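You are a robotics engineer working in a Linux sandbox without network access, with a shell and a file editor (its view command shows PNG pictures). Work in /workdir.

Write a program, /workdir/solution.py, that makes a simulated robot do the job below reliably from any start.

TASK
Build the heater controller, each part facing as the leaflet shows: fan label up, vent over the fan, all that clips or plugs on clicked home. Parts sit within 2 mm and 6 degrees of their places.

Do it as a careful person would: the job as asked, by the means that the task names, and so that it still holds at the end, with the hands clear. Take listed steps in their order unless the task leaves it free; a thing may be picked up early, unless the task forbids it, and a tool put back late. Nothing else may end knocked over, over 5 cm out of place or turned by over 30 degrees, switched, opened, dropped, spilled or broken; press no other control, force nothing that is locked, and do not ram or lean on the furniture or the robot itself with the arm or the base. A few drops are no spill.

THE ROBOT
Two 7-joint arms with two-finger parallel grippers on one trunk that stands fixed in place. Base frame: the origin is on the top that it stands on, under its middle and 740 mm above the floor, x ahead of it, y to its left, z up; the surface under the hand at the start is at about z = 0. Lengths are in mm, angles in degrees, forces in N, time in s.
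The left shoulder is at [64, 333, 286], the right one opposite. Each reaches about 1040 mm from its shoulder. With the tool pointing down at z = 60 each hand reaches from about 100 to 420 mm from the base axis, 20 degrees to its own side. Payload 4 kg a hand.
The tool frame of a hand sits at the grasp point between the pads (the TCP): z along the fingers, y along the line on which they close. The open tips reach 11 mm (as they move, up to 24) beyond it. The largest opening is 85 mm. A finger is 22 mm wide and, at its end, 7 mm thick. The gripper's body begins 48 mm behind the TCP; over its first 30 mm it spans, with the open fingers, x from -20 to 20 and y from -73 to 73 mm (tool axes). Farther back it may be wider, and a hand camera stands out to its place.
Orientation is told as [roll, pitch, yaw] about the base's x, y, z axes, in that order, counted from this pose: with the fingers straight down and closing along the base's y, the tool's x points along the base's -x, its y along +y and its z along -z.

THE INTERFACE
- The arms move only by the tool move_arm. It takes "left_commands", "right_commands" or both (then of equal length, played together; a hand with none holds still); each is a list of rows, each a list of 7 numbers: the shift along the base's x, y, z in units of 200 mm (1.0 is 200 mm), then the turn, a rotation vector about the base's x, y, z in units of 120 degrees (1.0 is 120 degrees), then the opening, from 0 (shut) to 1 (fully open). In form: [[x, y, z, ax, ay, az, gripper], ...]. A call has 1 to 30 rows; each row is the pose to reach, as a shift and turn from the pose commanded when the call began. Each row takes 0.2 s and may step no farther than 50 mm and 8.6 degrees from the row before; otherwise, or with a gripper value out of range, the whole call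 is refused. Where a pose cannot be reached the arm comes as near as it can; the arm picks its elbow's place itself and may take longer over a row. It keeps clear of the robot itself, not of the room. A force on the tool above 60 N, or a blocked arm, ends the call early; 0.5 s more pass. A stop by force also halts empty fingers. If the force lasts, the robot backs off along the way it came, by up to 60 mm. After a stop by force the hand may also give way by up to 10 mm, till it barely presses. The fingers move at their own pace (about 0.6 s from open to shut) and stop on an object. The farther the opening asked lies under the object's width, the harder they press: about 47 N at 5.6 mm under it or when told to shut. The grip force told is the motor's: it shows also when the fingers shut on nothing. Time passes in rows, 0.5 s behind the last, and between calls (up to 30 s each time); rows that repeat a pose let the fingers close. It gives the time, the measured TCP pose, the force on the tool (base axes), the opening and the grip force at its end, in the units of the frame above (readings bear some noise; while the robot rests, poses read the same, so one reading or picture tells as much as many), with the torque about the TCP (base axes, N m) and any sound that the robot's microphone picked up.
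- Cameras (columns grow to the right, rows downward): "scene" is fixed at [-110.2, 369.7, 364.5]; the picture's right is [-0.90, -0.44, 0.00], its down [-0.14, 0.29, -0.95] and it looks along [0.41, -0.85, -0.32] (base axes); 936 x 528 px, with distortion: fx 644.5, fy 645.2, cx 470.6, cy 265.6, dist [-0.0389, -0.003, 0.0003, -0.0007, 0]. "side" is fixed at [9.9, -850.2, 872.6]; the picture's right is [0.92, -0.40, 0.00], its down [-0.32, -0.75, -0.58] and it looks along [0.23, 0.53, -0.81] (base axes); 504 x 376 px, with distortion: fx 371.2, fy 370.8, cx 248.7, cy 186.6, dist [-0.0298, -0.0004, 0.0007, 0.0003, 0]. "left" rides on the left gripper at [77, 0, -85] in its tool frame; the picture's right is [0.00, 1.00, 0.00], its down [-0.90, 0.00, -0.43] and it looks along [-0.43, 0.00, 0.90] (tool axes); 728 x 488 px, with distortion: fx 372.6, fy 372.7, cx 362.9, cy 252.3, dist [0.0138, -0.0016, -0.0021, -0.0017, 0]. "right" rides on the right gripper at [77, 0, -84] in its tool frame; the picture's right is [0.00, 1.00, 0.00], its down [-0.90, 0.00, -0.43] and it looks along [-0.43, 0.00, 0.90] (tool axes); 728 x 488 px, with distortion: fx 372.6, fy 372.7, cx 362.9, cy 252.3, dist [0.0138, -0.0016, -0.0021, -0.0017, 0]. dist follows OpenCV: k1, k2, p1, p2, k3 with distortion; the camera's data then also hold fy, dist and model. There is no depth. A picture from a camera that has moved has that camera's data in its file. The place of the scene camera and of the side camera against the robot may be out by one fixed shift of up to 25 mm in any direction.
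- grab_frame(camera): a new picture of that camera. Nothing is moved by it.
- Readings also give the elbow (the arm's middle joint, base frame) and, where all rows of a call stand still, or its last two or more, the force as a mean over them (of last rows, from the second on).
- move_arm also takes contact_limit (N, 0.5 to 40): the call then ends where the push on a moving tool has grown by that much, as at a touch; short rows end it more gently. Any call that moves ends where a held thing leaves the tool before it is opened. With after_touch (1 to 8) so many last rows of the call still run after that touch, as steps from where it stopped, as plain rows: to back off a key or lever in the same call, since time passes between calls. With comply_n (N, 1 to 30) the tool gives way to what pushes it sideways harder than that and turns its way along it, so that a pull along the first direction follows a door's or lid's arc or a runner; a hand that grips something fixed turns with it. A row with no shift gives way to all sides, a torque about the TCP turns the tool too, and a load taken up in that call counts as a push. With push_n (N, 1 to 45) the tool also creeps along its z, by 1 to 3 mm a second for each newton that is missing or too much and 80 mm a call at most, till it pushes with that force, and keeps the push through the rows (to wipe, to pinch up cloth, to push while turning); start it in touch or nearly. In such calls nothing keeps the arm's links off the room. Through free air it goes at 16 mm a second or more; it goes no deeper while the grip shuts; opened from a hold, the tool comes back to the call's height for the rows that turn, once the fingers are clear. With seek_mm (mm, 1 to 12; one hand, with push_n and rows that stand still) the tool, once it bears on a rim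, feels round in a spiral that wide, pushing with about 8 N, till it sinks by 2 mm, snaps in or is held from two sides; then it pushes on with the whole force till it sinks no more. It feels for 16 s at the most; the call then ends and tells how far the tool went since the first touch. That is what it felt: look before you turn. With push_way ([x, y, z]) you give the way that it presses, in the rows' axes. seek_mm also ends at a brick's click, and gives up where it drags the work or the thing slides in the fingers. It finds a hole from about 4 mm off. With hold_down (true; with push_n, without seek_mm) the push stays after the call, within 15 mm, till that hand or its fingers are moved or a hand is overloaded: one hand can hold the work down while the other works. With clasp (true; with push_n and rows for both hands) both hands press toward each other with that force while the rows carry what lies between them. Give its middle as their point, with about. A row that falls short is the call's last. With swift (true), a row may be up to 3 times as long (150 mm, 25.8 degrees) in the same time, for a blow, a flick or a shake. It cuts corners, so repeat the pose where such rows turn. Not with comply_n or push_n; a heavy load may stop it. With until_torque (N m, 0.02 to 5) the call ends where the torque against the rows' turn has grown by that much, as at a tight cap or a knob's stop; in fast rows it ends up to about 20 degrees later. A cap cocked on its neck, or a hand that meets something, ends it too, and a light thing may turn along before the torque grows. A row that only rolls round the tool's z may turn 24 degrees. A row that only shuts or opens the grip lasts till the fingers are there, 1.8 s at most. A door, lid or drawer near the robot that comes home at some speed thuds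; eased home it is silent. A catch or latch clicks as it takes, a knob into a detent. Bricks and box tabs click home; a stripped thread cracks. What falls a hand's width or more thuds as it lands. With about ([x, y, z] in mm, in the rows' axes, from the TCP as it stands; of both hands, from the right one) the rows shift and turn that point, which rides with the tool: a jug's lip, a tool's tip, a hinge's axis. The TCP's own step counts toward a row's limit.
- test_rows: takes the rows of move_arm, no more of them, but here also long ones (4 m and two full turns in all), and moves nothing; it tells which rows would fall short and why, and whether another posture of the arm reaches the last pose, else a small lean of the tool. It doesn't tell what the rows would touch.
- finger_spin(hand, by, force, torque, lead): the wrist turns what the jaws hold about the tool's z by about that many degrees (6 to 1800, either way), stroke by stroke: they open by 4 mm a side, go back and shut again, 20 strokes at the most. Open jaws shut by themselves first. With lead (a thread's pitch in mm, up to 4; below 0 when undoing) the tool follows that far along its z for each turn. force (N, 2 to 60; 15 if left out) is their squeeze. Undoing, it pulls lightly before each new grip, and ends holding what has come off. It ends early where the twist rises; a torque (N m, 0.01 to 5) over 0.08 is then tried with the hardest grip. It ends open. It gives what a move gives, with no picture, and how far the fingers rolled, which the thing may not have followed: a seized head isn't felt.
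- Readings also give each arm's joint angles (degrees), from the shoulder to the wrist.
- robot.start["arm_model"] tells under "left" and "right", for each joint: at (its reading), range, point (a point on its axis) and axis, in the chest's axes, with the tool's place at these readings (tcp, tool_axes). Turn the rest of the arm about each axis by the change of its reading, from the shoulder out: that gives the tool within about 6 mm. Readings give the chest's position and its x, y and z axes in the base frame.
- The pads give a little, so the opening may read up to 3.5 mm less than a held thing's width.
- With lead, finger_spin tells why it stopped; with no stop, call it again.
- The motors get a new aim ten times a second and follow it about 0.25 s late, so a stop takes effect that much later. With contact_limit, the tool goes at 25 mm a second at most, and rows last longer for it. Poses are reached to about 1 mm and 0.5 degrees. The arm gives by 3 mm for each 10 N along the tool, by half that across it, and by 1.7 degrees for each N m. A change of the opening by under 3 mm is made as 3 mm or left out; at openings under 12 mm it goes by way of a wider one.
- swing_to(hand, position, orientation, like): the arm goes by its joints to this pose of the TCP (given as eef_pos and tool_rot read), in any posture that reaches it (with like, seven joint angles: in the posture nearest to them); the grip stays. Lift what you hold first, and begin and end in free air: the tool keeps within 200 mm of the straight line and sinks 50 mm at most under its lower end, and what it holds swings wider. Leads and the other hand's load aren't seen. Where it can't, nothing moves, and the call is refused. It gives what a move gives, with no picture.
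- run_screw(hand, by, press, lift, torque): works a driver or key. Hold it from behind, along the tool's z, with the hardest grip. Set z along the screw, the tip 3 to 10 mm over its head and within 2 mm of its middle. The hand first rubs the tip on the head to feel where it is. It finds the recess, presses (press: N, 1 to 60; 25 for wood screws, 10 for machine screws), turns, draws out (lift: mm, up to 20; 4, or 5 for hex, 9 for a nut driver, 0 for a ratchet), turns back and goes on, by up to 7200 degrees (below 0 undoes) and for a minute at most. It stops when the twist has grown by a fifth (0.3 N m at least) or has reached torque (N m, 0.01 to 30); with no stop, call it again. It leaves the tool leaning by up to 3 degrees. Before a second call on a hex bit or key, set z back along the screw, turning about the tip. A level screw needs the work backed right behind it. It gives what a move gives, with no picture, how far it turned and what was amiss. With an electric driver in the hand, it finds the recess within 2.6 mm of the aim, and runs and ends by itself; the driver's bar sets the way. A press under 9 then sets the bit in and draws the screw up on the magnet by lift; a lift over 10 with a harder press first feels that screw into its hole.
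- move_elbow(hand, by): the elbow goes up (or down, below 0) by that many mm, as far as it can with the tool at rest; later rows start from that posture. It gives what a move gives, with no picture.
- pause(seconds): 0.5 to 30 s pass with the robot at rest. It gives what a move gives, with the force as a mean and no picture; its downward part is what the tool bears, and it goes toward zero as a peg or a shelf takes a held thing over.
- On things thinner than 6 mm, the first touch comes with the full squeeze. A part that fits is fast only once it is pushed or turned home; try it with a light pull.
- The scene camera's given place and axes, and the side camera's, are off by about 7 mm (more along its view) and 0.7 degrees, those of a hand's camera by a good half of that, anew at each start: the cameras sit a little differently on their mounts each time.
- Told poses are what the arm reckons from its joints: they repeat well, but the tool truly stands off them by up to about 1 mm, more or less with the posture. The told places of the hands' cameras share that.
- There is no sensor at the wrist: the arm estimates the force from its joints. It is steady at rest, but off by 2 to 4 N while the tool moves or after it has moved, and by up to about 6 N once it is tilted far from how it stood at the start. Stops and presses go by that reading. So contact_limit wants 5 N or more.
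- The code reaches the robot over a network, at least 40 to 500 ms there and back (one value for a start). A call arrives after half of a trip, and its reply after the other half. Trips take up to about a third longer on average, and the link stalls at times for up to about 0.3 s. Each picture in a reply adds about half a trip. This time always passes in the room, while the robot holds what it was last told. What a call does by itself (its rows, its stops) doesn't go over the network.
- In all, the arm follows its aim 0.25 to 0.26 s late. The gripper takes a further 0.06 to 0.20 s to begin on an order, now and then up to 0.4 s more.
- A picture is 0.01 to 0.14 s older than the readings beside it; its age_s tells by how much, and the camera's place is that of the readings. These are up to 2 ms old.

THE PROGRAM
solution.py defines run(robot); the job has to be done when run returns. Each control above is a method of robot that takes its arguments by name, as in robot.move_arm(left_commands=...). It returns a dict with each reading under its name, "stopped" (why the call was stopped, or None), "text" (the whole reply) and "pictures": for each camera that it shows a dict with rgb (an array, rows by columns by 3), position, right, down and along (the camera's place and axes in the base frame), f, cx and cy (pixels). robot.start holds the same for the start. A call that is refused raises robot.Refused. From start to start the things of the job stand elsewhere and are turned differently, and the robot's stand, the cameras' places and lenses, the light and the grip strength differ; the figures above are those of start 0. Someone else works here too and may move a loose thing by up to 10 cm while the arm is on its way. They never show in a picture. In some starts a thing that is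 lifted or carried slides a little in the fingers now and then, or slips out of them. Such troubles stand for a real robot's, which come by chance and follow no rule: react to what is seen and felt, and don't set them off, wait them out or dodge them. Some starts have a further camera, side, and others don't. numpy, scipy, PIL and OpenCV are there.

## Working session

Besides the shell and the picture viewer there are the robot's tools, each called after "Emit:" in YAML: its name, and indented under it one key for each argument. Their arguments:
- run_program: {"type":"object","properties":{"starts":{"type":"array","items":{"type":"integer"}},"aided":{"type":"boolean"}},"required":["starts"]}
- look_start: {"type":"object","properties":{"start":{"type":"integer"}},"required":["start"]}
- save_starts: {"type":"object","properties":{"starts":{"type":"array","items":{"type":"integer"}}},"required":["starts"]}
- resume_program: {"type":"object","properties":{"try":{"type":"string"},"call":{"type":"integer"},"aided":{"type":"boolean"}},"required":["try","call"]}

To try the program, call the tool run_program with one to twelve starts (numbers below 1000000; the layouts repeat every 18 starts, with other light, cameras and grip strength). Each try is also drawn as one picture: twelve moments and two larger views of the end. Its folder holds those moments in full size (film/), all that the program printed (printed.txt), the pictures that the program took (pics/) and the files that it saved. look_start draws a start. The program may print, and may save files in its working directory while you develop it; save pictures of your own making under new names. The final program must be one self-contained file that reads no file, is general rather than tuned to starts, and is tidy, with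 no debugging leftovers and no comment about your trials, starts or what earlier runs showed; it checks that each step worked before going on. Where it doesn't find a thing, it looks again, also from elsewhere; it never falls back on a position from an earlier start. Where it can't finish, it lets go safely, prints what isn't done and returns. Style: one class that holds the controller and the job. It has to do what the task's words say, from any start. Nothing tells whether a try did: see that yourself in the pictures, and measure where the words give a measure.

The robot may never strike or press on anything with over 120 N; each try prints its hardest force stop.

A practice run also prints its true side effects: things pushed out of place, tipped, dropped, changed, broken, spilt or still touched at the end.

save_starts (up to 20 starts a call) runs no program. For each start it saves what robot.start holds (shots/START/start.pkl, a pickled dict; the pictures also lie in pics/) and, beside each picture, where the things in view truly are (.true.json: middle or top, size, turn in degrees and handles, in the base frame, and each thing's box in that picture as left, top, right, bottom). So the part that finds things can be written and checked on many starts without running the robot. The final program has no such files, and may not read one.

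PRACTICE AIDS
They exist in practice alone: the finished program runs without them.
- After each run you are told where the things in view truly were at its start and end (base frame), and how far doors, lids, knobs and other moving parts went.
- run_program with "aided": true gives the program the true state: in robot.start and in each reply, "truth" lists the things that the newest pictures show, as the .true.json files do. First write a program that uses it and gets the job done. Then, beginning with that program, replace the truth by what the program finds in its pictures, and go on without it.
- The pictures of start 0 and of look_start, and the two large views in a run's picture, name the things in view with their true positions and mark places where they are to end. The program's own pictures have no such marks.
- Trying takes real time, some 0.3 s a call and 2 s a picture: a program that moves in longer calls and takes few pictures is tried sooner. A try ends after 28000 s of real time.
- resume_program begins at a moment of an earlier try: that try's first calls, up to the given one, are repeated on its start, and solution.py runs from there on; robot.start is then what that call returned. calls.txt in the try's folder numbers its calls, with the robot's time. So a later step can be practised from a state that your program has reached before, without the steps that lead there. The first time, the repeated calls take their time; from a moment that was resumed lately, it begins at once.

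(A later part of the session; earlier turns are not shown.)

```bash
cd /workdir && cat dev/p_vision.py
```

```text
# ---------------------------------------------------------------- geometry

def pose(R=None, t=(0, 0, 0)):
    T = np.eye(4)
    if R is not None:
        T[:3, :3] = R
    T[:3, 3] = t
    return T


def turn(axis, degrees):
    vector = np.eye(3)['xyz'.index(axis)] if isinstance(axis, str) else np.asarray(axis, float)
    return pose(cv2.Rodrigues(vector * np.radians(degrees))[0])


def shift(x=0.0, y=0.0, z=0.0):
    return pose(t=(x, y, z))


def inverse(T):
    return pose(T[:3, :3].T, -T[:3, :3].T @ T[:3, 3])


def apply(T, points):
    return np.asarray(points, float) @ T[:3, :3].T + T[:3, 3]


def rotation_vector(R):
    return Rotation.from_matrix(R[:3, :3]).as_rotvec(degrees=True)


def twist(x):
    """A small motion: a shift in mm and a rotation vector in degrees."""
    return pose(cv2.Rodrigues(np.radians(np.asarray(x[3:], float)))[0], x[:3])


def nudged(T, x):
    """A pose moved by a small motion about its own origin, in the base's axes."""
    return shift(*T[:3, 3]) @ twist(x) @ pose(T[:3, :3])


def apart(A, B):
    """Distance and angle between two poses."""
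    return (np.linalg.norm(A[:3, 3] - B[:3, 3]),
            np.linalg.norm(rotation_vector(A[:3, :3].T @ B[:3, :3])))


def heading(v):
    return np.degrees(np.arctan2(v[1], v[0]))


def wrap(degrees):
    return (degrees + 180.0) % 360.0 - 180.0


# ---------------------------------------------------------------- pictures

def told_camera(picture):
    return pose(np.array([picture['right'], picture['down'], picture['along']]).T, picture['position'])


def make_view(picture, camera, white=None):
    """A pinhole picture, balanced so that the bench has its nominal colour."""
    K = np.array([[picture['f'], 0, picture['cx']], [0, picture['fy'], picture['cy']], [0, 0, 1]])
    rgb = np.asarray(picture['rgb'])
    maps = cv2.initUndistortRectifyMap(K, np.asarray(picture['dist'], float), None, K,
                                       rgb.shape[1::-1], cv2.CV_32FC1)
    rgb = cv2.remap(rgb, *maps, cv2.INTER_CUBIC, borderMode=cv2.BORDER_REPLICATE).astype(np.float32)
    r, g, b = rgb[::4, ::4].reshape(-1, 3).T
    bench = (g > 1.1 * r) & (g < 1.6 * r) & (g > 1.04 * b) & (g < 1.45 * b) & (g > 60)
    if white is None or bench.mean() > 0.08:
        seen = np.median([r[bench], g[bench], b[bench]], axis=1) if bench.any() else COLOURS[0]
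        white = (COLOURS[0] / seen).astype(np.float32)
    rgb = cv2.GaussianBlur(rgb * white, (0, 0), 0.6)
    tint = rgb[..., ::2] - rgb[..., 1:2] * np.float32(COLOURS[0, ::2] / COLOURS[0, 1])
    bench = (np.linalg.norm(tint, axis=2) < 0.1 * rgb[..., 1] + 1.5) & (rgb[..., 1] > 22)
    return SimpleNamespace(K=K, T=camera, rgb=rgb, white=white, feature=rgb @ FEATURES, bench=bench,
                           size=np.array(rgb.shape[1::-1]), blind=[])


def project(view, points):
    c = apply(inverse(view.T), points)
    return c[..., :2] / np.maximum(c[..., 2:], 1e-3) * view.K[[0, 1], [0, 1]] + view.K[:2, 2]


def rays(view, pixels):
    n = (np.asarray(pixels, float) - view.K[:2, 2]) / view.K[[0, 1], [0, 1]]
    return np.concatenate([n, np.ones(n.shape[:-1] + (1,))], -1) @ view.T[:3, :3].T


def on_level(view, pixels, z):
    d = rays(view, pixels)
    return view.T[:3, 3] + d * (z - view.T[2, 3]) / np.minimum(d[..., 2:], -1e-3)


def in_picture(view, pixels, border=2):
    return ((pixels >= border) & (pixels <= view.size - 1 - border)).all(-1)


def sample(image, pixels):
    """Bilinear values of a picture at any array of pixel positions."""
    flat = np.asarray(pixels, np.float32).reshape(-1, 2)
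    rows = np.resize(flat, (len(flat) // 1024 + 1, 1024, 2))
    values = cv2.remap(image, rows, None, cv2.INTER_LINEAR, borderMode=cv2.BORDER_REPLICATE)
    return values.reshape((-1,) + image.shape[2:])[:len(flat)].reshape(pixels.shape[:-1] + image.shape[2:])


def cast(solids, T, origin, directions):
    """Where rays first meet a model: depth, material, and the height of the surface normal."""
    o = apply(inverse(T), origin)
    d = (directions @ T[:3, :3]).astype(np.float32)
    d[np.abs(d) < 1e-7] = 1e-7
    centre, half = (solids[:, :3] - o).astype(np.float32), solids[:, 3:6].astype(np.float32)
    middle = [centre[:, k, None] / d[:, k] for k in range(3)]
    spread = [half[:, k, None] / np.abs(d[:, k]) for k in range(3)]
    round_ = solids[:, 6] > 0
    if round_.any():
        c, a = centre[round_], (d[:, :2] ** 2).sum(1)
        miss = (c[:, :1] * d[:, 1] - c[:, 1:2] * d[:, 0]) ** 2 / a
        depth = (half[round_, :1] ** 2 - miss) / a
        middle[0][round_] = middle[1][round_] = c[:, :2] @ d[:, :2].T / a
        spread[0][round_] = spread[1][round_] = np.sign(depth) * np.sqrt(np.abs(depth))
    enter = np.array([m - s for m, s in zip(middle, spread)])
    near = enter.max(0)
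    far = np.minimum(np.minimum(middle[0] + spread[0], middle[1] + spread[1]), middle[2] + spread[2])
    near[(near > far) | (near <= 0)] = np.inf
    first, ray = near.argmin(0), np.arange(len(d))
    depth = near[first, ray]
    axis = enter[:, first, ray].argmax(0)
    normal = -np.eye(3)[axis] * np.sign(d)
    curved = round_[first] & (axis < 2) & np.isfinite(depth)
    normal[curved, :2] = ((d[curved, :2] * depth[curved, None] - centre[first[curved], :2])
                          / half[first[curved], :1])
    return depth, solids[first, 7].astype(int), normal @ T[2, :3]


def render(view, scene, pixels):
    """For each pixel: depth, material (0 is the bench), whether it faces up, and the thing's index."""
    d = rays(view, pixels)
    depth = np.full(len(d), np.inf)
    material, up, owner = np.zeros(len(d), int), np.ones(len(d), bool), np.full(len(d), -1)
    for index, (solids, T) in enumerate(list(scene) + view.blind):
        outline = apply(T, corners(solids))
        near = np.arange(len(d))
        if apply(inverse(view.T), outline)[:, 2].min() > 1:
            outline = project(view, outline)
            near = np.flatnonzero(((pixels >= outline.min(0)) & (pixels <= outline.max(0))).all(1))
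        if len(near):
            t, m, nz = cast(solids, T, view.T[:3, 3], d[near])
            won = t < depth[near]
            k = near[won]
            depth[k], material[k], up[k], owner[k] = t[won], m[won], nz[won] > 0.6, index
    return depth, material, up, owner


def bounds(solids):
    return (solids[:, :3] - solids[:, 3:6]).min(0), (solids[:, :3] + solids[:, 3:6]).max(0)


def size_of(solids):
    return np.ptp(bounds(solids), axis=0)


def corners(solids):
    low, high = bounds(solids)
    return np.where(CUBE > 0, high, low)


def edge_points(solids, eye, spacing):
    """Points on a model's edges and outlines as seen from eye: solid, unit position, tangent."""
    index, unit, tangent = [], [], []

    def line(k, at, axis):
        n = int(min(2 * solids[k, 3 + axis] / spacing, 50))
        points = np.tile(np.asarray(at, float), (n, 1))
        points[:, axis] = (2 * np.arange(n) + 1.0) / max(n, 1) - 1
        index.append(np.full(n, k))
        unit.append(points * np.where(np.arange(3) == axis, 0.92, 1))
        tangent.append(np.tile(np.eye(3)[axis], (n, 1)))

    for k, s in enumerate(solids):
        levels = (1, -1) if s[5] > 0.2 else (1,)
        if s[6]:
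            a = np.linspace(0, 2 * np.pi, max(10, int(2 * np.pi * s[3] / spacing)), endpoint=False)
            for z in levels:
                index.append(np.full(len(a), k))
                unit.append(np.c_[np.cos(a), np.sin(a), np.full(len(a), z)])
                tangent.append(np.c_[-np.sin(a), np.cos(a), 0 * a])
            v = eye[:2] - s[:2]
            if np.linalg.norm(v) > s[3]:
                for side in (1, -1):
                    a = np.arctan2(v[1], v[0]) + side * np.arccos(s[3] / np.linalg.norm(v))
                    line(k, (np.cos(a), np.sin(a), 0), 2)
        else:
            for side in (1, -1):
                for z in levels:
                    line(k, (0, side, z), 0)
                    line(k, (side, 0, z), 1)
                line(k, (side, 1, 0), 2)
                line(k, (side, -1, 0), 2)
    return np.concatenate(index), np.concatenate(unit), np.concatenate(tangent)


def predict_edges(view, solids, T, others=(), shades=SHADES):
    """The visible edge points of a model, each with the colour step expected across it."""
    eye = apply(inverse(T), view.T[:3, 3])
    spacing = max(1.0, 3.0 * np.linalg.norm(eye) / view.K[0, 0])
    index, unit, tangent = edge_points(solids, eye, spacing)
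    points = solids[index, :3] + unit * solids[index, 3:6]
    at = project(view, apply(T, points))
    along = project(view, apply(T, points + 0.1 * tangent)) - at
    along /= np.linalg.norm(along, axis=1, keepdims=True) + 1e-9
    normal = along[:, ::-1] * [1, -1]
    scene = [(solids, T)] + list(others)
    distance = apply(inverse(view.T) @ T, points)[:, 2]
    keep = np.flatnonzero(in_picture(view, at, 4) & (distance > 10))
    keep = keep[render(view, scene, at[keep])[0] > distance[keep] - 0.4]
    probes = at[keep] + np.array([-1.1, -0.1, 0.1, 1.1])[:, None, None] * normal[keep]
    _, material, up, _ = (a.reshape(4, -1) for a in render(view, scene, probes.reshape(-1, 2)))
    shade = 2 * material + up
    step = shades[shade[2]] - shades[shade[1]]
    contrast = np.linalg.norm(step, axis=1)
    good = ((shade[0] == shade[1]) & (shade[2] == shade[3]) & (contrast > 6)
            & (material != UNKNOWN).all(0))
    keep = keep[good]
    return SimpleNamespace(view=view, points=points[keep], normal=normal[keep], contrast=contrast[good],
                           step=step[good] / contrast[good, None], index=index[keep], unit=unit[keep])


def match_edges(edges, T, reach):
    """Look along each edge point's normal for its colour step; store where it is and how sure."""
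    view, normal = edges.view, edges.normal
    at = project(view, apply(T, edges.points))
    offsets = np.arange(-reach - 1.0, reach + 1.01, 0.5)
    line = at[:, None] + offsets[:, None] * normal[:, None]
    sideways = (normal[:, ::-1] * [1, -1])[:, None]
    profile = sum(sample(view.feature, line + k * sideways) for k in (-1, 0, 1)) / 3
    profile = np.einsum('nsc,nc->ns', profile, edges.step)
    slope, offsets = profile[:, 3:] - profile[:, :-3], offsets[:-3] + 0.75
    inner = slope[:, 1:-1]
    peak = (inner >= slope[:, :-2]) & (inner >= slope[:, 2:])
    best = (peak * inner * np.exp(-(offsets[1:-1] / reach) ** 2)).argmax(1) + 1
    row = np.arange(len(best))
    a, b, c = slope[row, best - 1], slope[row, best], slope[row, best + 1]
    fraction = np.clip(0.5 * (a - c) / np.minimum(a - 2 * b + c, -1e-6), -0.5, 0.5)
    edges.found = (at * normal).sum(1) + offsets[best] + 0.5 * fraction
    edges.weight = peak[row, best - 1] * np.clip((b - 2.0) / np.minimum(0.3 * edges.contrast + 2, 14), 0, 1)


def edge_error(edges, T):
    return (project(edges.view, apply(T, edges.points)) * edges.normal).sum(1) - edges.found


def seen_shades(view, solids, T, others):
    """The colours that a model's faces and their background have in a picture, shadows and all."""
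    pixels, _ = patch(view, solids, T, 2000)
    _, material, up, _ = render(view, [(solids, T)] + list(others), pixels)
    shades, shade = SHADES.copy(), 2 * material + up
    for k in np.flatnonzero(np.bincount(shade) > 11):
        shades[k] = np.median(view.feature[pixels[shade == k, 1], pixels[shade == k, 0]], axis=0)
    return shades


def refine(views, solids, T, others, reaches, free=ON_BENCH, shaded=False):
    """Fit a model's pose to its edges. Gives the pose and the share of its edges that were found."""
    for reach in reaches:
        sets = [predict_edges(view, solids, T, others, seen_shades(view, solids, T, others) if shaded else SHADES)
                for view in views]
        sets = [edges for edges in sets if len(edges.points) >= 8]
        if not sets:
            return T, 0.0
        for edges in sets:
            match_edges(edges, T, reach)
        weight = np.concatenate([edges.weight for edges in sets])
        x, error = robust_solve(
            lambda x, sets=sets, T=T: np.concatenate([edge_error(edges, nudged(T, x @ free)) for edges in sets]),
            len(free), weight, np.geomspace(0.6 * reach, 0.25 * reach, 4))
        T = nudged(T, x @ free)
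    return T, float(np.mean(weight * np.exp(-0.5 * (error / 0.9) ** 2)))


def robust_solve(errors, count, weight, scales, stiffness=0.02):
    """Reweighted least squares on a linearised problem; gives the solution and its errors."""
    start = errors(np.zeros(count))
    J = np.array([errors(0.1 * e) - start for e in np.eye(count)]).T / 0.1
    x = np.zeros(count)
    for scale in np.repeat(scales, 2):
        w = weight / (1 + ((start + J @ x) / scale) ** 2) ** 2
        x = -np.linalg.solve(J.T @ (J * w[:, None]) + np.eye(count) * stiffness, J.T @ (w * start))
    return x, start + J @ x
```

```bash
cd /workdir && cat dev/p_find.py
```

```text
def likeness(rgb, colour):
    """How well pixels match a material's colour, allowing for shade and some glare (0 to 1)."""
    light, level = rgb.mean(-1), colour.mean(-1)
    tint, own = rgb - light[..., None], colour - level[..., None]
    share = np.clip((tint * own).sum(-1) / ((own * own).sum(-1) + 1), 0.35, 1.8)
    off_tint = np.linalg.norm(tint - share[..., None] * own, axis=-1) / (11 + 0.09 * np.linalg.norm(tint, axis=-1))
    off_light = np.maximum(np.maximum(0.55 * level - light, light - 1.3 * level - 35), 0) / 20
    return np.exp(-0.5 * (off_tint ** 2 + off_light ** 2))


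def patch(view, solids, T, count):
    """A grid of about count pixels over a model and a rim around it, and the area that each stands for."""
    outline = project(view, apply(T, corners(solids)))
    rim = 2 + 0.1 * np.ptp(outline, axis=0).min()
    low, high = np.maximum(outline.min(0) - rim, 0), np.minimum(outline.max(0) + rim, view.size - 1)
    step = max(1, int(np.sqrt(np.prod(np.maximum(high - low, 0)) / count) + 0.5))
    x, y = np.meshgrid(*(np.arange(int(a), int(b) + 1, step) for a, b in zip(low, high)))
    return np.c_[x.ravel(), y.ravel()], step ** 2


def agreement(view, solids, T, others=(), count=500):
    """How well the colours on and around a model match the picture (0 to 1)."""
    pixels, _ = patch(view, solids, T, count)
    if len(pixels) < 20:
        return 0.0
    _, material, up, owner = render(view, [(solids, T)] + list(others), pixels)
    bench = view.bench[pixels[:, 1], pixels[:, 0]]
    own = (owner == 0) & (material != UNKNOWN)
    if own.sum() < 8:
        return 0.0
    shade = 2 * material[own] + up[own]
    rgb, around = view.rgb[pixels[:, 1], pixels[:, 0]], bench[owner < 0]
    if around.sum() > 5:
        rgb = rgb * np.clip(110 / np.median(rgb[owner < 0, 1][around]), 1, 2.5)
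    match = likeness(rgb[own], PALETTE[shade]) * ~(bench & up)[own]
    weight = np.bincount(shade)[shade] ** -0.4 * np.where(up[own], 1, 0.5)
    return float(np.average(match, weights=weight) * (0.3 + 0.7 * (around.sum() + 1) / (len(around) + 1)))


def hidden(view, scene, margin=3):
    """The pixels that the given things cover."""
    mask = np.zeros(view.size[::-1], np.uint8)
    for solids, T in scene:
        for solid in solids:
            points = apply(T, outline_points(solid))
            ahead = apply(inverse(view.T), points)[:, 2] > 5
            if ahead.sum() > 2:
                hull = cv2.convexHull(np.clip(project(view, points[ahead]), -3e4, 3e4).astype(np.int32))
                cv2.fillConvexPoly(mask, hull, 1)
    return cv2.dilate(mask, np.ones((2 * margin + 1,) * 2, np.uint8)) > 0


def outline_points(solid):
    """The corners of a box or a ring of points at both ends of a rod."""
    return solid[:3] + solid[3:6] * (RING if solid[6] else CUBE)


def lowest(solids, T):
    return apply(T, np.concatenate([outline_points(solid) for solid in solids]))[:, 2].min()


def biggest(solids):
    return max(solids, key=lambda solid: solid[3:6].prod())


def blobs(view, mask):
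    """Middle and area of each patch of a mask."""
    mask = cv2.morphologyEx(mask.astype(np.uint8), cv2.MORPH_OPEN, np.ones((3, 3), np.uint8))
    _, _, stats, middles = cv2.connectedComponentsWithStats(mask, connectivity=4)
    return [(middle, stat[4]) for stat, middle in zip(stats[1:], middles[1:]) if stat[4] > 25]


def resting(solids, R, x=0.0, y=0.0, level=0.0):
    """The pose of a model turned by R whose middle is over (x, y) and that stands on a level."""
    low, high = bounds(solids)
    T = R @ shift(*(-(low + high) / 2))
    return shift(x, y, level - apply(T, corners(solids))[:, 2].min()) @ T


def squared(T):
    """The turn of a pose, corrected so that its steepest axis is plumb."""
    axis = T[:3, np.abs(T[2, :3]).argmax()]
    correction = np.cross(axis * np.sign(axis[2]), [0, 0, 1])
    size = np.linalg.norm(correction)
    return turn(correction / max(size, 1e-9), np.degrees(np.arcsin(size))) @ pose(T[:3, :3])


def settle_on_blob(view, solids, T, middle, marks, others):
    """Move a model over the bench till it shows where a blob does. Gives the pose and its area."""
    area, z = 0, middle_of(solids, T)[2]
    for _ in range(2):
        pixels, each = patch(view, solids, T, 300)
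        if len(pixels) < 20:
            break
        _, material, _, owner = render(view, [(solids, T)] + others, pixels)
        shown = pixels[(owner == 0) & (np.isin(material, marks) if marks else True)]
        area = len(shown) * each
        if area:
            T = shift(*(on_level(view, middle, z) - on_level(view, shown.mean(0), z))) @ T
    return T, area


def middle_of(solids, T):
    return apply(T, np.mean(bounds(solids), axis=0))


def share_seen(view, solids, T, others=()):
    """The part of a model that is in the picture and that nothing else hides."""
    points = apply(T, np.mean(bounds(solids), axis=0) + size_of(solids) * LATTICE)
    pixels, distance = project(view, points), apply(inverse(view.T), points)[:, 2]
    return float(np.mean(in_picture(view, pixels) & (distance > 10) & (render(view, others, pixels)[0] > distance)))


def recognise(view, kind, middle, area, rests, marks=(), others=()):
    """The best pose of a kind of part for a blob, and its score (0 to 1)."""
    solids, others, trials = kind.solids, list(others), []
    for R, level, span in rests:
        start = resting(solids, R, level=level)
        x, y, _ = on_level(view, middle, middle_of(solids, start)[2])
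        for k, yaw in enumerate(np.arange(0, span, 20)):
            T, shown = settle_on_blob(view, solids, shift(x, y) @ turn('z', yaw) @ start, middle, marks, others)
            if not 0.55 * area < shown < 1.7 * area:
                if k == 0 and not 0.4 * area < shown < 2.5 * area:
                    break
                continue
            trials.append((agreement(view, solids, T, others, 300), T))
            if k == 3 and max(t[0] for t in trials) < 0.2:
                break
    best = (0.0, None)
    trials.sort(key=lambda t: -t[0])
    for match, T in trials[:4]:
        if match > max(0.25, 0.7 * trials[0][0]):
            reach = np.clip(0.13 * np.sqrt(area), 3, 16)
            T, quality = refine([view], solids, T, others, np.geomspace(reach, 2.5, 2 + int(reach / 5)))
            seen = min(1.0, share_seen(view, solids, T, others) / 0.8)
            best = max(best, (np.sqrt(quality * seen) * agreement(view, solids, T, others), T), key=lambda b: b[0])
    return best


def locate(view, solids, T, others, free=ON_BENCH):
    """The score and the pose of a model that stands within about a centimetre of T."""
    best = (0.0, T)
    for x, y, glare in ((0, 0, False), (6, 0, False), (-6, 0, False), (0, 6, False), (0, -6, False), (0, 0, True)):
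        U, quality = refine([view], solids, shift(*(turn('z', heading(T[:3, 1]))[:2, :2] @ (x, y))) @ T, others,
                            (6, 3, 2) if glare else (12, 6, 3, 2), free, glare)
        best = max(best, (np.sqrt(quality) * agreement(view, solids, U, others), U), key=lambda b: b[0])
        if best[0] > 0.6:
            break
    return best


def pad_edges(view, reach):
    """The edges of the hand's own finger pads in a picture."""
    edges = predict_edges(SimpleNamespace(**{**vars(view), 'blind': []}), pad_solids(view.gap), view.tool)
    match_edges(edges, view.tool, reach)
    return edges


def adjust(things, views, mount):
    """Find how a hand's camera really sits, by fitting it to the things and the fingers that it saw."""
    seen = []
    for thing in things:
        sets = []
        for _, view, T in thing.sightings:
            if view.hand == views[0].hand:
                sets.append(predict_edges(view, thing.kind.solids, T))
                match_edges(sets[-1], T, 2.5)
        if sets:
            seen.append((thing, sets))
    offset, pads = np.zeros(6), []

    def errors(x):
        camera = mount @ twist(offset + x[:6])
        fits = [(edges, nudged(thing.T, step @ ON_BENCH))
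                for (thing, sets), step in zip(seen, x[6:].reshape(-1, 3)) for edges in sets]
        out = []
        for edges, T in fits + [(edges, edges.view.tool) for edges in pads]:
            edges.view.T = edges.view.tool @ camera
            out.append(edge_error(edges, T))
        return np.concatenate(out + [(offset + x[:6]) / MOUNT_SPREAD])

    for scales, reach in (((30, 10, 3), 0), ((3, 1, 0.7), 0), ((5, 2, 1), 8), ((2, 1, 0.7), 3)):
        pads = [pad_edges(view, reach) for view in views if reach]
        weight = [e.weight / (1 + len(e.weight) / 300) for _, sets in seen for e in sets] + [e.weight for e in pads]
        x, _ = robust_solve(errors, 6 + 3 * len(seen), np.concatenate(weight + [np.full(6, 4.0)]), scales)
        offset = offset + x[:6]
        for (thing, _), step in zip(seen, x[6:].reshape(-1, 3)):
            thing.T = nudged(thing.T, step @ ON_BENCH)
        for view in views:
            view.T = view.tool @ mount @ twist(offset)
    return mount @ twist(offset)


def rests(name, any_way=False):
    """The ways in which a part may lie: its turn, the level under it, and the span of unlike yaws."""
    kind = KINDS[name]
    upright, side = (np.eye(4), 0, 360 / kind.turns), (turn('y', -90), 0, 360)
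    ways = [side, upright] if name in LYING else [upright]
    if name == 'board':
        ways.insert(0, (np.eye(4), 13, 360))
    if not any_way or name in WIDE:
        return ways if any_way else ways[:1]
    if name not in LYING:
        ways.append(side)
    if name != 'spacer':
        ways.append((turn('y', 180), 0, 360 / kind.turns))
    if kind.turns <= 2:
        ways.append((turn('x', 90), 0, 360))
    if kind.turns == 1:
        ways += [(turn('y', 90), 0, 360), (turn('x', -90), 0, 360)]
    return ways


def nearest_alike(kind, T, reference):
    """Of the poses that look like T, the one turned least from the reference."""
    M, step = T[:3, :3].T @ reference[:3, :3], 360 / kind.turns
    return T @ turn('z', step * round(heading((M[0, 0] + M[1, 1], M[1, 0] - M[0, 1])) / step))


def sight_things(views, names, scene=(), any_way=False, is_foreign=None):
    """The parts of the named kinds that pictures show apart from a known scene, best first."""
    sightings, things = [], []
    for view in views:
        for middle, area in blobs(view, ~view.bench & ~hidden(view, view.blind + list(scene), 3 + 4 * any_way)):
            if rays(view, middle)[2] < -0.3 and not (is_foreign and is_foreign(on_level(view, middle, 8))):
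                for name in names:
                    score, T = recognise(view, KINDS[name], middle, area, rests(name, any_way), (), scene)
                    if score > 0.3:
                        sightings.append((score, name, view, T))
    for score, name, view, T in sorted(sightings, key=lambda s: -s[0]):
        kind = KINDS[name]
        middle = middle_of(kind.solids, T)
        same = [t for t in things if np.linalg.norm(middle_of(t.kind.solids, t.T) - middle) < 28]
        if not same:
            things.append(part(name, T, doubtful=any_way, score=score, sightings=[(score, view, T)]))
        elif same[0].name == name:
            T = nearest_alike(kind, T, same[0].T)
            if apart(T, same[0].T)[1] < 15:
                same[0].sightings.append((score, view, T))
    return things


def evidence(view, name, scene):
    """At half size: up to 1 where a picture has a part's colours for no known reason, below 0 where it has not."""
    rgb, bench = view.rgb[::2, ::2], view.bench[::2, ::2]
    pixels = np.stack(np.meshgrid(*(np.arange(0, n, 2) for n in view.size)), -1).reshape(-1, 2)
    _, material, up, _ = (a.reshape(bench.shape) for a in render(view, scene, pixels))
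    known = np.maximum(likeness(rgb, PALETTE[2 * material + up]) * (material > UNKNOWN), bench)
    known = cv2.dilate(known.astype(np.float32), np.ones((2, 2), np.uint8))
    own = {2 * int(solid[7]) + up for solid in KINDS[name].solids for up in (0, 1)}
    alike = np.max([likeness(rgb, PALETTE[shade]) for shade in own], axis=0) * ~bench
    signs = (alike * (1 - known) - (1 - alike) * (0.2 + 0.5 * known)) * (material != UNKNOWN)
    return cv2.GaussianBlur(signs.astype(np.float32), (0, 0), 0.8)


def surface(solids, count, rng):
    """Points spread evenly over the faces of some solids, and their normals."""
    areas = solids[:, 3:6].prod(1, keepdims=True) / solids[:, 3:6]
    index, axis = np.divmod(rng.choice(areas.size, count, p=areas.ravel() / areas.sum()), 3)
    normals = np.eye(3)[axis] * rng.choice((-1, 1), (count, 1))
    unit, curved = np.where(normals, normals, rng.uniform(-1, 1, (count, 3))), solids[index, 6] > 0
    unit[curved, :2] /= np.maximum(np.linalg.norm(unit[curved, :2], axis=1, keepdims=True), 1)
    normals[curved & (axis < 2), :2] = unit[curved & (axis < 2), :2]
    return solids[index, :3] + unit * solids[index, 3:6], normals


def edge_contrast(view, solid, R, t, reach):
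    """For many poses of a box: how much the brightness changes across those of its edges that face a camera."""
    unit = np.array([np.roll((along, a, b), k) for k in range(3) for a, b in product((1, -1), repeat=2)
                     for along in (-0.75, -0.25, 0.25, 0.75)])
    points, faces = solid[:3] + unit * solid[3:6], np.abs(unit) == 1
    at, ahead = (project(view, (points + step * ~faces) @ R.as_matrix().transpose(0, 2, 1) + t[:, None]) for step in (0, 1))
    normal = (ahead - at)[..., ::-1] * [1, -1] / np.linalg.norm(ahead - at, axis=2, keepdims=True)
    shown = ((R.inv().apply(view.T[:3, 3] - t)[:, None] - points) * unit * faces > 0).any(2)
    step = np.abs(np.diff([np.log(sample(view.rgb, at + side * reach * normal).clip(0) + 20) for side in (1, -1)], axis=0)[0])
    return np.sum(np.minimum(step.max(2) / 0.3, 1) * in_picture(view, at) * shown, axis=1) / shown.sum(1)


def fit_outline(views, signs, name, place):
    """Poses near a place, leaning any way, in which a part covers what speaks for it in the pictures; best first."""
    solids, rng = KINDS[name].solids, np.random.default_rng(0)
    middle, size = np.mean(bounds(solids), axis=0), size_of(solids).max()
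    solids = solids - np.r_[middle, np.zeros(5)]
    points, normals = surface(solids[:2], 300, rng)

    def merit(R, t, reach):
        world = points @ R.as_matrix().transpose(0, 2, 1) + t[:, None]
        low, covered = world[..., 2].min(1), 0
        for view, sign in zip(views, signs):
            pixels, eye = project(view, world), R.inv().apply(view.T[:3, 3] - t)
            area = np.abs(eye @ normals.T) * np.sum((view.T[:3, 3] - place) ** 2) / np.linalg.norm(eye, axis=1)[:, None] ** 3
            covered += 2 * np.mean(sample(sign, pixels / 2) * in_picture(view, pixels) * area, axis=1)
            covered += 0 if solids[0, 6] else edge_contrast(view, biggest(solids), R, t, reach)
        return covered / len(views) - np.maximum(-low, 0) / 30 - np.maximum(low - 25, 0) / 100

    R = Rotation.from_euler('xyz', rng.uniform(-1, 1, (3000, 3)) * ((15, 15, 180) if name in WIDE else 180), degrees=True)
    t = place + rng.normal(size=(3000, 3)) * (4 + size / 12)
    best = merit(R, t, 6).argsort()[-32:]
    for spread in np.geomspace(1, 0.07, 22):
        R, t = R[np.repeat(best, 20)], t[np.repeat(best, 20)]
        steps = rng.normal(size=(len(t), 6)) * spread * (np.arange(len(t)) % 20 > 0)[:, None]
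        R, t = Rotation.from_rotvec(steps[:, 3:] * (6 if name in WIDE else 14), degrees=True) * R, t + 5 * steps[:, :3]
        merits = merit(R, t, 1.5 + 4.5 * spread)
        best = merits.reshape(-1, 20).argmax(1) + np.arange(0, len(t), 20)
    return [pose(R[k].as_matrix(), t[k]) @ shift(*-middle) for k in sorted(best, key=lambda k: -merits[k])[:6]]


def sight_by_colour(view, name, scene):
    """Parts of one kind that show by their colours, also leaning or on top of other things; best first."""
    solids, signs, things = KINDS[name].solids, evidence(view, name, scene), []
    size = np.sort(size_of(solids))
    for middle, area in blobs(view, cv2.resize(signs, view.size) > 0.35):
        ray = rays(view, middle)
        level = max(0.0, view.T[2, 3] + ray[2] * render(view, scene, middle[None])[0][0])
        place = on_level(view, middle, level + size[0] / 2)
        area = area * (apply(inverse(view.T), place)[2] / view.K[0, 0]) ** 2
        if ray[2] < -0.5 and level < 60 and 0.3 * size[0] * size[1] < area < 3 * size[1] * size[2]:
            score, T = best_fit([view], name, fit_outline([view], [signs], name, place)[:3], scene)
            things += [part(name, T, doubtful=True, score=score)] * bool(score > 0.25)
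    return sorted(things, key=lambda t: -t.score)


def ways_to_lie(name, T):
    """The unlike poses of a part, turned over any way, in which its biggest solid stays over its place at T."""
    kind, poses = KINDS[name], []
    middle, level = shift(*biggest(kind.solids)[:3]), max(0.0, lowest(kind.solids, T))
    least = 0.5 if name in WIDE else -0.5 if name == 'spacer' else -np.inf
    for spin, R in product((0, 30, 60) if kind.turns == ROUND else (0,), Rotation.create_group('O').as_matrix()):
        U = T @ middle @ turn('z', spin) @ pose(R) @ inverse(middle)
        if U[2, 2] > least and all(apart(nearest_alike(kind, U, V), V)[1] > 20 for V in poses):
            poses.append(shift(z=level - lowest(kind.solids, U)) @ U)
    return poses


def holes_seen(view, solids, T, others):
    """How many of the pixels in a model's holes are darker than the face around, less those that are not."""
    pixels, each = patch(view, solids, T, 3000)
    _, material, up, owner = render(view, [(solids, T)] + list(others), pixels)
    hole = (owner == 0) & (material == MATERIAL['hole'])
    if hole.sum() < 4:
        return 0.0
    light = np.log(view.rgb[pixels[:, 1], pixels[:, 0]].sum(1) + 10)
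    away = cdist(pixels, pixels[hole]).min(1)
    around = (owner == 0) & ~hole & (up == (up[hole].mean() > 0.5)) & (away < 1.5 + 0.4 * np.sqrt(each * hole.sum()))
    if around.sum() < 4:
        return 0.0
    return each * float(np.sum(np.clip(np.median(light[around]) - light[hole], 0, 0.5) - 0.15))


def overlap(solids, T, others):
    """The share of a model's body that is inside other things."""
    body = biggest(solids)
    points = apply(T, body[:3] + 2 * body[3:6] * LATTICE)
    return np.any([(np.abs(apply(inverse(U), points)[:, None] - other[:, :3]) < other[:, 3:6]).all(2).any(1)
                   for other, U in others], axis=0).mean()


def best_fit(views, name, poses, others):
    """The score and the pose of the best fit of a part to pictures, starting from each of these poses."""
    solids, fits = KINDS[name].solids, []
    for U, (free, trust) in product(poses, ((ON_BENCH, 1.0), (np.eye(6), 0.9))):
        trust = trust if np.abs(U[2, :3]).max() > 0.999 else 0.9
        V, quality = refine(views, solids, U, others, (10, 6, 3, 2.5), free)
        shares = [share_seen(view, solids, V, others) + 0.01 for view in views]
        match = np.average([agreement(view, solids, V, others, 2000) for view in views], weights=shares)
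        sunk = max(0.0, -2 - lowest(solids, V)) + max(0.0, 60 * overlap(solids, V, others) - 18)
        score = trust * np.sqrt(quality * min(1.0, max(shares) / 0.7)) * match / (1 + sunk / 6)
        holes = sum(holes_seen(view, solids, V, others) for view in views) if name != 'spacer' else 0
        fits.append((score * (1 + 0.3 * np.tanh(holes / 12)), score, V))
    return max(fits, key=lambda fit: fit[0])[1:]


def identify(views, name, T, others):
    """How a part near T really lies, by pictures from several sides: its score and its pose."""
    kind, place = KINDS[name], middle_of(KINDS[name].solids, T)
    starts = fit_outline(views, [evidence(view, name, others) for view in views], name, place)
    _, leaning = best_fit(views, name, starts, others)
    flat = resting(kind.solids, squared(T), *place[:2], lowest(kind.solids, T) * (abs(T[2, :3]).max() > 0.999))
    score, T = best_fit(views, name, ways_to_lie(name, flat) + ways_to_lie(name, leaning), others)
    if kind.turns == ROUND:
        T = T @ turn('z', heading(T[2]))
    middle = middle_of(kind.solids, T)
    flat = resting(kind.solids, squared(T), *middle[:2])
    level = apart(T, flat)[1] < (2.5 if name in WIDE else 9) and middle[2] < middle_of(kind.solids, flat)[2] + 2.5
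    return score, flat if level else T


def fit_in_hand(view, solids, T, others):
    """Where a held part shows between the fingers, if it is taken to have slid across them only."""
    view = SimpleNamespace(**{**vars(view), 'blind': view.blind[:-1]})
    free = np.c_[view.tool[:3, :2].T, np.zeros((2, 3))]
    fits = [refine([view], solids, shift(*(slide * view.tool[:3, 0])) @ T, others, (5, 2.5, 2), free, True)
            for slide in (0, -3, 3)]
    return max(fits, key=lambda fit: fit[1] + 0.08 * (apart(fit[0], T)[0] < 2))
```

```bash
cd /workdir && cat dev/p_hand.py
```

```text
# ---------------------------------------------------------------- the robot's shape and reach

SHOULDERS = {'left': np.array([60.0, 330, 286]), 'right': np.array([60.0, -330, 286])}
UPPER_ARM, FOREARM, WRIST = 420.8, 314.3, 309.5
POSTS = np.array(rod('unknown', 100, 0, 700, 60, 330) + rod('unknown', 100, 0, 700, 60, -330)
                 + rod('unknown', 94, 0, 62) + rod('unknown', 72, 62, 92) + box('unknown', 182, 54, 88, 114, -15)
                 + box('unknown', 110, 44, 114, 420, -105))
SPARE, OVER_PARTS = 8.0, 56.0
DOWN = pose(np.diag([-1.0, 1.0, -1.0]))
# A finger's pieces: width, thickness, and the distances of both ends from the tip.
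FINGER = [(22, 7, 0, 13), (22, 13, 13, 40), (28, 28, 40, 56), (28, 36, 50, 66)]
KNUCKLES = (box('unknown', 30, 136, -85, -52)
            + box('unknown', 28, 26, -52, -38, 0, 43) + box('unknown', 28, 26, -52, -38, 0, -43))
PAD = [('black', 22, 0, 1.7, 4, 37.5), ('black', 15, 0, 1.7, 0, 4), ('finger', 22, 1.7, 6.9, 4, 37.5),
       ('black', 14, 6.9, 13, 12, 37.5), ('unknown', 22.2, 0.1, 7, 0.1, 4.5), ('unknown', 22.2, -0.1, 16, 35, 60),
       ('unknown', 14.2, 10.5, 16, 8, 37.5)]


def tip_reach(gap):
    """How far the fingertips stand beyond the TCP at an opening."""
    return np.sqrt(57.0 ** 2 - (gap / 2 - 5.5) ** 2) - 32.5


def finger_solids(gap):
    tip = tip_reach(gap)
    return np.array([box('unknown', width, thick, tip - back, tip - front, 0, side * (gap + thick) / 2)[0]
                     for width, thick, front, back in FINGER for side in (1, -1)])


def pad_solids(gap):
    """The fingertips as the hand's camera sees them: rubber, its carrier, and the link behind that."""
    tip = tip_reach(gap)
    return np.array([box(material, width, outer - inner, tip - back, tip - front, 0, side * (gap + inner + outer) / 2)[0]
                     for material, width, inner, outer, front, back in PAD for side in (1, -1)])


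def skin(solid, spacing):
    """Points all over a solid's surface."""
    steps = [np.linspace(-1, 1, int(np.ceil(2 * half / spacing)) + 1) for half in solid[3:6]]
    unit = np.stack(np.meshgrid(*steps), -1).reshape(-1, 3)
    unit = unit[np.abs(unit).max(1) == 1]
    if solid[6]:
        unit[:, :2] /= np.maximum(np.linalg.norm(unit[:, :2], axis=1, keepdims=True), 1)
    return solid[:3] + unit * solid[3:6]


@lru_cache(maxsize=None)
def hand_points(gap):
    """The surface of the gripper with its camera and wrist, in the tool frame."""
    body = (box('unknown', 42, max(gap + 62, 130), -78, tip_reach(gap) - 55) + box('unknown', 62, 112, -105, -77)
            + rod('unknown', 84, -142, -103) + rod('unknown', 98, -358, -140)
            + box('unknown', 74, 38, -140, -79, 67) + box('unknown', 28, 42, -125, -82, -42)
            + box('unknown', 42, 94, -172, -138, 59))
    spacings = [2.5] * 2 + [4] * 2 + [7] * 4 + [14] * len(body)
    return np.concatenate([skin(s, d) for s, d in zip(np.r_[finger_solids(gap), body], spacings)])


@lru_cache(maxsize=None)
def grasp_points(width, spare=SPARE):
    """The room that the hand needs to close on, or open from, a part of this width."""
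    return np.concatenate([hand_points(round(width + spare))] + [skin(s, 2.5) for s in finger_solids(width)[:2]])


@lru_cache(maxsize=None)
def part_points(name):
    return np.concatenate([skin(s, max(4, s[3:6].max() / 10)) for s in KINDS[name].solids[:2]])


def stance(position, yaw, tilt=0.0):
    """A tool pose; tilt leans the hand about the line on which it closes, raising its camera."""
    return shift(*position) @ turn('z', yaw) @ DOWN @ turn('y', tilt)


def yaw_of(T):
    return heading(T[:3, 1]) - 90


def tilt_of(T):
    return np.degrees(np.arctan2(T[2, 0], -T[2, 2]))


def wrist_of(hand, T):
    """The wrist as seen from the shoulder, and the hand's roll from the middle of its range."""
    wrist = T[:3, 3] - WRIST * T[:3, 2] - SHOULDERS[hand]
    return wrist, wrap(yaw_of(T) - heading(wrist) - 180)


def behind_pole(hand, out):
    """By how many degrees a direction from a shoulder lies beyond the camera's pole, which crowds the elbow."""
    return np.maximum(heading(out) * (1 if hand == 'right' else -1) - 98, 0)


def strain(hand, T):
    """A cost that grows near the ends of the arm's range and is infinite beyond them."""
    wrist, roll = wrist_of(hand, T)
    span, out = np.linalg.norm(wrist), np.hypot(*wrist[:2])
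    if not 246 < span < 730 or out < 150 or abs(roll) > 166 or abs(heading(wrist)) > 140:
        return np.inf
    rise = np.arctan2(wrist[2], out) + np.arccos((UPPER_ARM ** 2 + span ** 2 - FOREARM ** 2) / (2 * UPPER_ARM * span))
    forearm = wrist - UPPER_ARM * np.append(np.cos(rise) * wrist[:2] / out, np.sin(rise))
    bend = np.degrees(np.arccos(np.clip(forearm @ T[:3, 2] / FOREARM, -1, 1)))
    # An upper arm that passes the vertical may come out of it twisted round.
    if bend > 114 or np.degrees(rise) > 87:
        return np.inf
    return (max(0, 275 - span) / 12 + max(0, span - 695) / 15 + max(0, abs(roll) - 135) / 20
            + max(0, bend - 100) / 10 + max(0, np.degrees(rise) - 76) / 5 + behind_pole(hand, wrist) / 5
            + abs(roll) / 900)


def line(A, B, step=40.0):
    """Poses along the straight way from A to B, a row apart."""
    distance, angle = apart(A, B)
    count = int(max(distance / step, angle / 7.8)) + 1
    motion = np.r_[B[:3, 3] - A[:3, 3], rotation_vector(B[:3, :3] @ A[:3, :3].T)]
    return [nudged(A, motion * k / count) for k in range(1, count + 1)]


def sweep(hand, A, B, per_row=1):
    """Poses from A to B round the shoulder, turning the hand the way that its range allows."""
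    ends = []
    for T in (A, B):
        wrist, roll = wrist_of(hand, T)
        out = T[:3, 3] - SHOULDERS[hand]
        ends.append(np.array([np.hypot(*out[:2]), heading(out), T[2, 3], heading(wrist) + roll + 180, tilt_of(T)]))
    a, change = ends[0], ends[1] - ends[0]
    length = np.linalg.norm([change[0], np.radians(change[1]) * max(a[0], ends[1][0]), change[2]])
    count = per_row * (int(max(length / 42, np.hypot(*change[3:]) / 7.6)) + 1)
    poses = []
    for k in range(1, count + 1):
        radius, azimuth, z, yaw, tilt = a + change * k / count
        poses.append(stance(round_shoulder(hand, radius, azimuth, z), yaw, tilt))
    return poses


def routes(hand, A, B, points, maps):
    """Ways from A to B, up, across and down again, that keep the given tool points clear; best first."""
    if room(maps, apply(shift(z=15) @ B, points)) < 1:
        return
    # Longer ways lead over the height of any part, for one may have been moved.
    far = np.linalg.norm((A - B)[:2, 3]) > 40
    lowest = max(min(A[2, 3], B[2, 3]), far * max(OVER_PARTS - (points @ T[2, :3]).min() for T in (A, B)))
    middle = np.mean([heading(T[:3, 3] - SHOULDERS[hand]) for T in (A, B)])
    roll = np.mean([wrist_of(hand, T)[1] for T in (A, B)])
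    for least in (len(maps), 2, 1):
        for lift in (0, 20, 45, 80, 130, 200, 300):
            z = lowest + lift
            a, b = (shift(z=max(0, z - T[2, 3])) @ T for T in (A, B))
            height = max(a[2, 3], b[2, 3])
            if least == len(maps) and lift > 130:
                break
            for stops in [[a, b]] + [[a, stance(round_shoulder(hand, radius, middle, height), middle + roll + 180), b]
                                     for radius in (400, 300, 520)]:
                way = [P for ends in zip(stops, stops[1:]) for P in sweep(hand, *ends, 4)]
                if all(room(maps, apply(P, points), 12) >= least and np.isfinite(strain(hand, P)) for P in way[2:]):
                    rise, sink = (line(U, V) if apart(U, V)[0] > 1 else [] for U, V in ((A, a), (b, B)))
                    yield rise + rise[-1:] + way[3::4] + [b] + sink


def round_shoulder(hand, radius, azimuth, z):
    return np.append(SHOULDERS[hand][:2] + radius * turn('z', azimuth)[:2, 0], z)


def grasp(tips, tilt, offset, width, spare, direction=None):
    """A way to be on a part: the fingertips' pose, how far they lean and are off its middle, and their opening."""
    return SimpleNamespace(P=tips @ shift(z=-tip_reach(width)), tilt=tilt, offset=offset, width=width, spare=spare,
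                           direction=direction)


def levelled(T, point, closing):
    """A part's pose, turned about a point till a closing direction is level and a face looks up; or None."""
    across = T[:3, 2] if abs(closing @ T[:3, 2]) < 0.5 else T[:3, 0]
    up = max((side * u for u in (across, np.cross(across, closing)) for side in (1, -1)), key=lambda u: u[2])
    if up[2] < 0.82:
        return None
    R = turn('z', heading(closing)) @ pose(np.array([closing, np.cross(up, closing), up]))
    return shift(*point) @ R @ shift(*-point) @ T


def grasps(kind, actual, tilts):
    """Tool poses that take a part as it lies, each with its closing direction, tilt and offset."""
    point, grips = apply(actual, kind.point), kind.grips
    if kind.turns == 1 and actual[2, 2] < 0.7 and size_of(kind.solids).max() < 70:
        point, grips = middle_of(kind.solids, actual), two_ways(*size_of(kind.solids)[:2])
    for direction, width in grips.items():
        closing = (actual @ turn('z', direction))[:3, 0]
        T = levelled(actual, point, closing)
        if T is None or (kind.turns == ROUND and T[2, 2] < 0.5 and abs(closing[2]) > 0.14):
            continue
        level = max(0.0, apply(T, corners(kind.solids))[:, 2].min()) + (kind.floor if T[2, 2] > 0.9 else 0)
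        for tilt in tilts:
            P, steep = stance(point, heading(closing) - 90, tilt), abs(tilt) > 20
            # A leaning finger slides along its end, and then rises, till its low corner is clear.
            sine = P[2, 0]
            slide = np.clip((level + 1.4 - point[2]) / abs(sine) + 11, 0, 6) * np.sign(tilt) if steep else 0
            for offset in (0, 3.5, -3.5) if not steep and kind.turns == 2 else (0,):
                lack = max(-4.0 if abs(tilt) < 30 and abs(T[2, 2]) < 0.5 else 0.0,
                           level + 1.4 + 11 * abs(sine) - (slide + offset) * sine - point[2])
                yield grasp(actual @ inverse(T) @ shift(z=lack) @ P @ shift(slide + offset), tilt, offset, width, SPARE,
                            direction)


def rough_grasps(kind, actual):
    """Tool poses that take a small part by any two opposite sides, also near an end or its top."""
    point, size = middle_of(kind.solids, actual), size_of(kind.solids)
    sides = [(turn('z', a)[:3, 0], size[a // 90 % 2]) for a in range(0, 360, 15 if kind.turns == ROUND else 90)]
    for axis, width in sides + [(np.array([0, 0, side]), size[2]) for side in (1, -1)]:
        closing = actual[:3, :3] @ axis
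        T = levelled(actual, point, closing)
        curved = kind.turns == ROUND and not axis[2] and abs(actual[2, 2]) < 0.7
        if T is None or (curved and abs(closing[2]) > 0.14):
            continue
        heights = apply(T, corners(kind.solids))[:, 2]
        low = max(0.0, heights.min()) + 1.4
        for tip in {max(low, point[2] - 6), point[2] - 2 if curved else heights.max() - 4.5}:
            for tilt, offset in product((0, 15, -15, 30, -30), (0, 4, -4, 8, -8)):
                P = stance((*point[:2], tip), heading(closing) - 90, tilt) @ shift(offset)
                lack = max(0.0, low - P[2, 3] + 11 * abs(P[2, 0]))
                if tip + lack < (point[2] - 1.5 if curved else heights.max() - 4):
                    yield grasp(actual @ inverse(T) @ shift(z=lack) @ P, tilt, offset, width, SPARE / 2)


def presses(kind, T, tilts):
    """Tool poses in which the shut fingers, or their lower edge, bear on the middle of a part's top."""
    above = apply(T, (0, 0, 100))
    top = above - (0, 0, cast(kind.solids, T, above, np.array([[0, 0, -1.0]]))[0][0])
    for direction, tilt, offset in product(range(0, 360, 30), tilts, (0, 3, -3)):
        P = shift(*top) @ turn('z', heading(T[:3, 0]) + direction) @ stance((offset, 0, 0), 0, tilt)
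        yield grasp(P @ shift(11 * np.sign(tilt)), tilt, offset, 0, 0, direction)


def rolls(take, T):
    """By how much the hand may roll a part before setting it down, and which of the part's axes is up then."""
    for roll in (0, 90, -90):
        up = (stance((0, 0, 0), 0, take.tilt + roll) @ inverse(take.P) @ T)[2, :3].round()
        if -46 < take.tilt + roll < 58 and (roll == 0 or up[2] > T[2, 2] + 0.5):
            yield roll, up


def touching_down(P, held):
    """A tool pose, raised or lowered till the held part or a finger is at the bench."""
    low = min(lowest(held.kind.solids, P @ held.T), apply(P, grasp_points(held.width))[:, 2].min() - 1.2)
    return shift(z=-low) @ P


# ---------------------------------------------------------------- the lie of the land

CELL, GRID_CORNER, GRID_SHAPE = 1.5, np.array([-330.0, -1200.0]), (840, 1600)
MARGINS = (1, 2, 4, 8)
LOW_HEAP = 60.0


def grid_points(every):
    """Points on the bench in the middle of blocks of the height map's cells."""
    i, j = np.meshgrid(*(np.arange(0, n, every) + (every - 1) / 2 for n in GRID_SHAPE), indexing='ij')
    return np.dstack([GRID_CORNER[0] + CELL * i, GRID_CORNER[1] + CELL * j, 0 * i])


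def cells(points):
    return np.clip(np.round((points[..., :2] - GRID_CORNER) / CELL), 0, np.array(GRID_SHAPE) - 1).astype(int).T


def foreign_heights(views, scene):
    """A height map of all that is neither bench nor a known thing: other work, leaflets, the wall."""
    points = grid_points(4)
    free, taken = np.zeros((2,) + points.shape[:2], bool)
    for view in views:
        bench = cv2.morphologyEx(view.bench.astype(np.uint8), cv2.MORPH_OPEN, np.ones((3, 3), np.uint8))
        _, labels, stats, _ = cv2.connectedComponentsWithStats(bench, connectivity=4)
        verdict = np.where((bench > 0) & (stats[labels, 4] > 3000), 1, 2) * ~hidden(view, view.blind + scene, 4)
        verdict = cv2.remap(verdict.astype(np.uint8), project(view, points).astype(np.float32), None,
                            cv2.INTER_NEAREST)
        free |= verdict == 1
        taken |= verdict == 2
    taken = cv2.morphologyEx((taken & ~free).astype(np.uint8), cv2.MORPH_OPEN, np.ones((3, 3), np.uint8)) > 0
    # The bench is narrowest from its front to the wall, and leaflets lean back that way.
    _, labels, stats, _ = cv2.connectedComponentsWithStats(free.astype(np.uint8))
    top = points[labels == 1 + stats[1:, 4].argmax()]
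    back = min((turn('z', a)[:3, 0] for a in range(-88, 90)), key=lambda u: np.ptp(top @ u))
    _, labels, stats, _ = cv2.connectedComponentsWithStats(taken.astype(np.uint8))
    large = taken & (stats[labels, 4] * (4 * CELL) ** 2 > 50000) & (points @ back > 150)
    heights, run = np.where(taken & ~large, LOW_HEAP, 0.0), large
    for step in range(1, 28):
        heights[run] = 20 + 2.0 * 4 * CELL * step
        i, j = np.round(back[:2] * step).astype(int)
        run = run & ~np.roll(free, (i, j), (0, 1))
    heights = np.minimum(heights, 305)
    heights[points @ back > (top @ back).max()] = 2000
    heights = cv2.dilate(heights.astype(np.float32), np.ones((3, 3), np.uint8))
    on_bench = cv2.morphologyEx(free.astype(np.uint8), cv2.MORPH_CLOSE, np.ones((41, 41), np.uint8)) > 0
    return cv2.resize(heights, GRID_SHAPE[::-1], interpolation=cv2.INTER_NEAREST), on_bench


def cleared(ground, solids, T):
    """The ground without the low heap, if there is one, that has turned out to be this part."""
    _, labels, stats, _ = cv2.connectedComponentsWithStats((ground == LOW_HEAP).astype(np.uint8))
    label = labels[tuple(cells(middle_of(solids, T)))]
    small = stats[label, 4] * CELL ** 2 < (size_of(solids).max() + 60) ** 2
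    return np.where((labels == label) & bool(label and small), np.float32(0), ground)


def terrain(ground, scene):
    """Height maps of the ground with things on it, grown sideways by each of the margins."""
    outlines = [apply(T, outline_points(solid)) for solids, T in scene for solid in solids]
    heights = np.zeros_like(ground)
    for points in sorted(outlines, key=lambda p: p[:, 2].max()):
        cells = np.round((points[:, :2] - GRID_CORNER)[:, ::-1] / CELL * 16).astype(np.int32)
        cv2.fillConvexPoly(heights, cv2.convexHull(cells), float(points[:, 2].max()), shift=4)
    maps, heights = [], np.maximum(heights, ground)
    for step in range(1, MARGINS[-1] + 1):
        if step > 1:
            heights = cv2.dilate(heights, cv2.getStructuringElement(cv2.MORPH_RECT if step % 2 else cv2.MORPH_CROSS, (3, 3)))
        if step in MARGINS:
            maps.append(heights)
    return maps


def room(maps, points, above=0.8):
    """With how many of the margins the points stay over the terrain."""
    i, j = cells(points)
    return next((k for k, heights in enumerate(maps) if (points[:, 2] < heights[i, j] + above).any()), len(maps))
```

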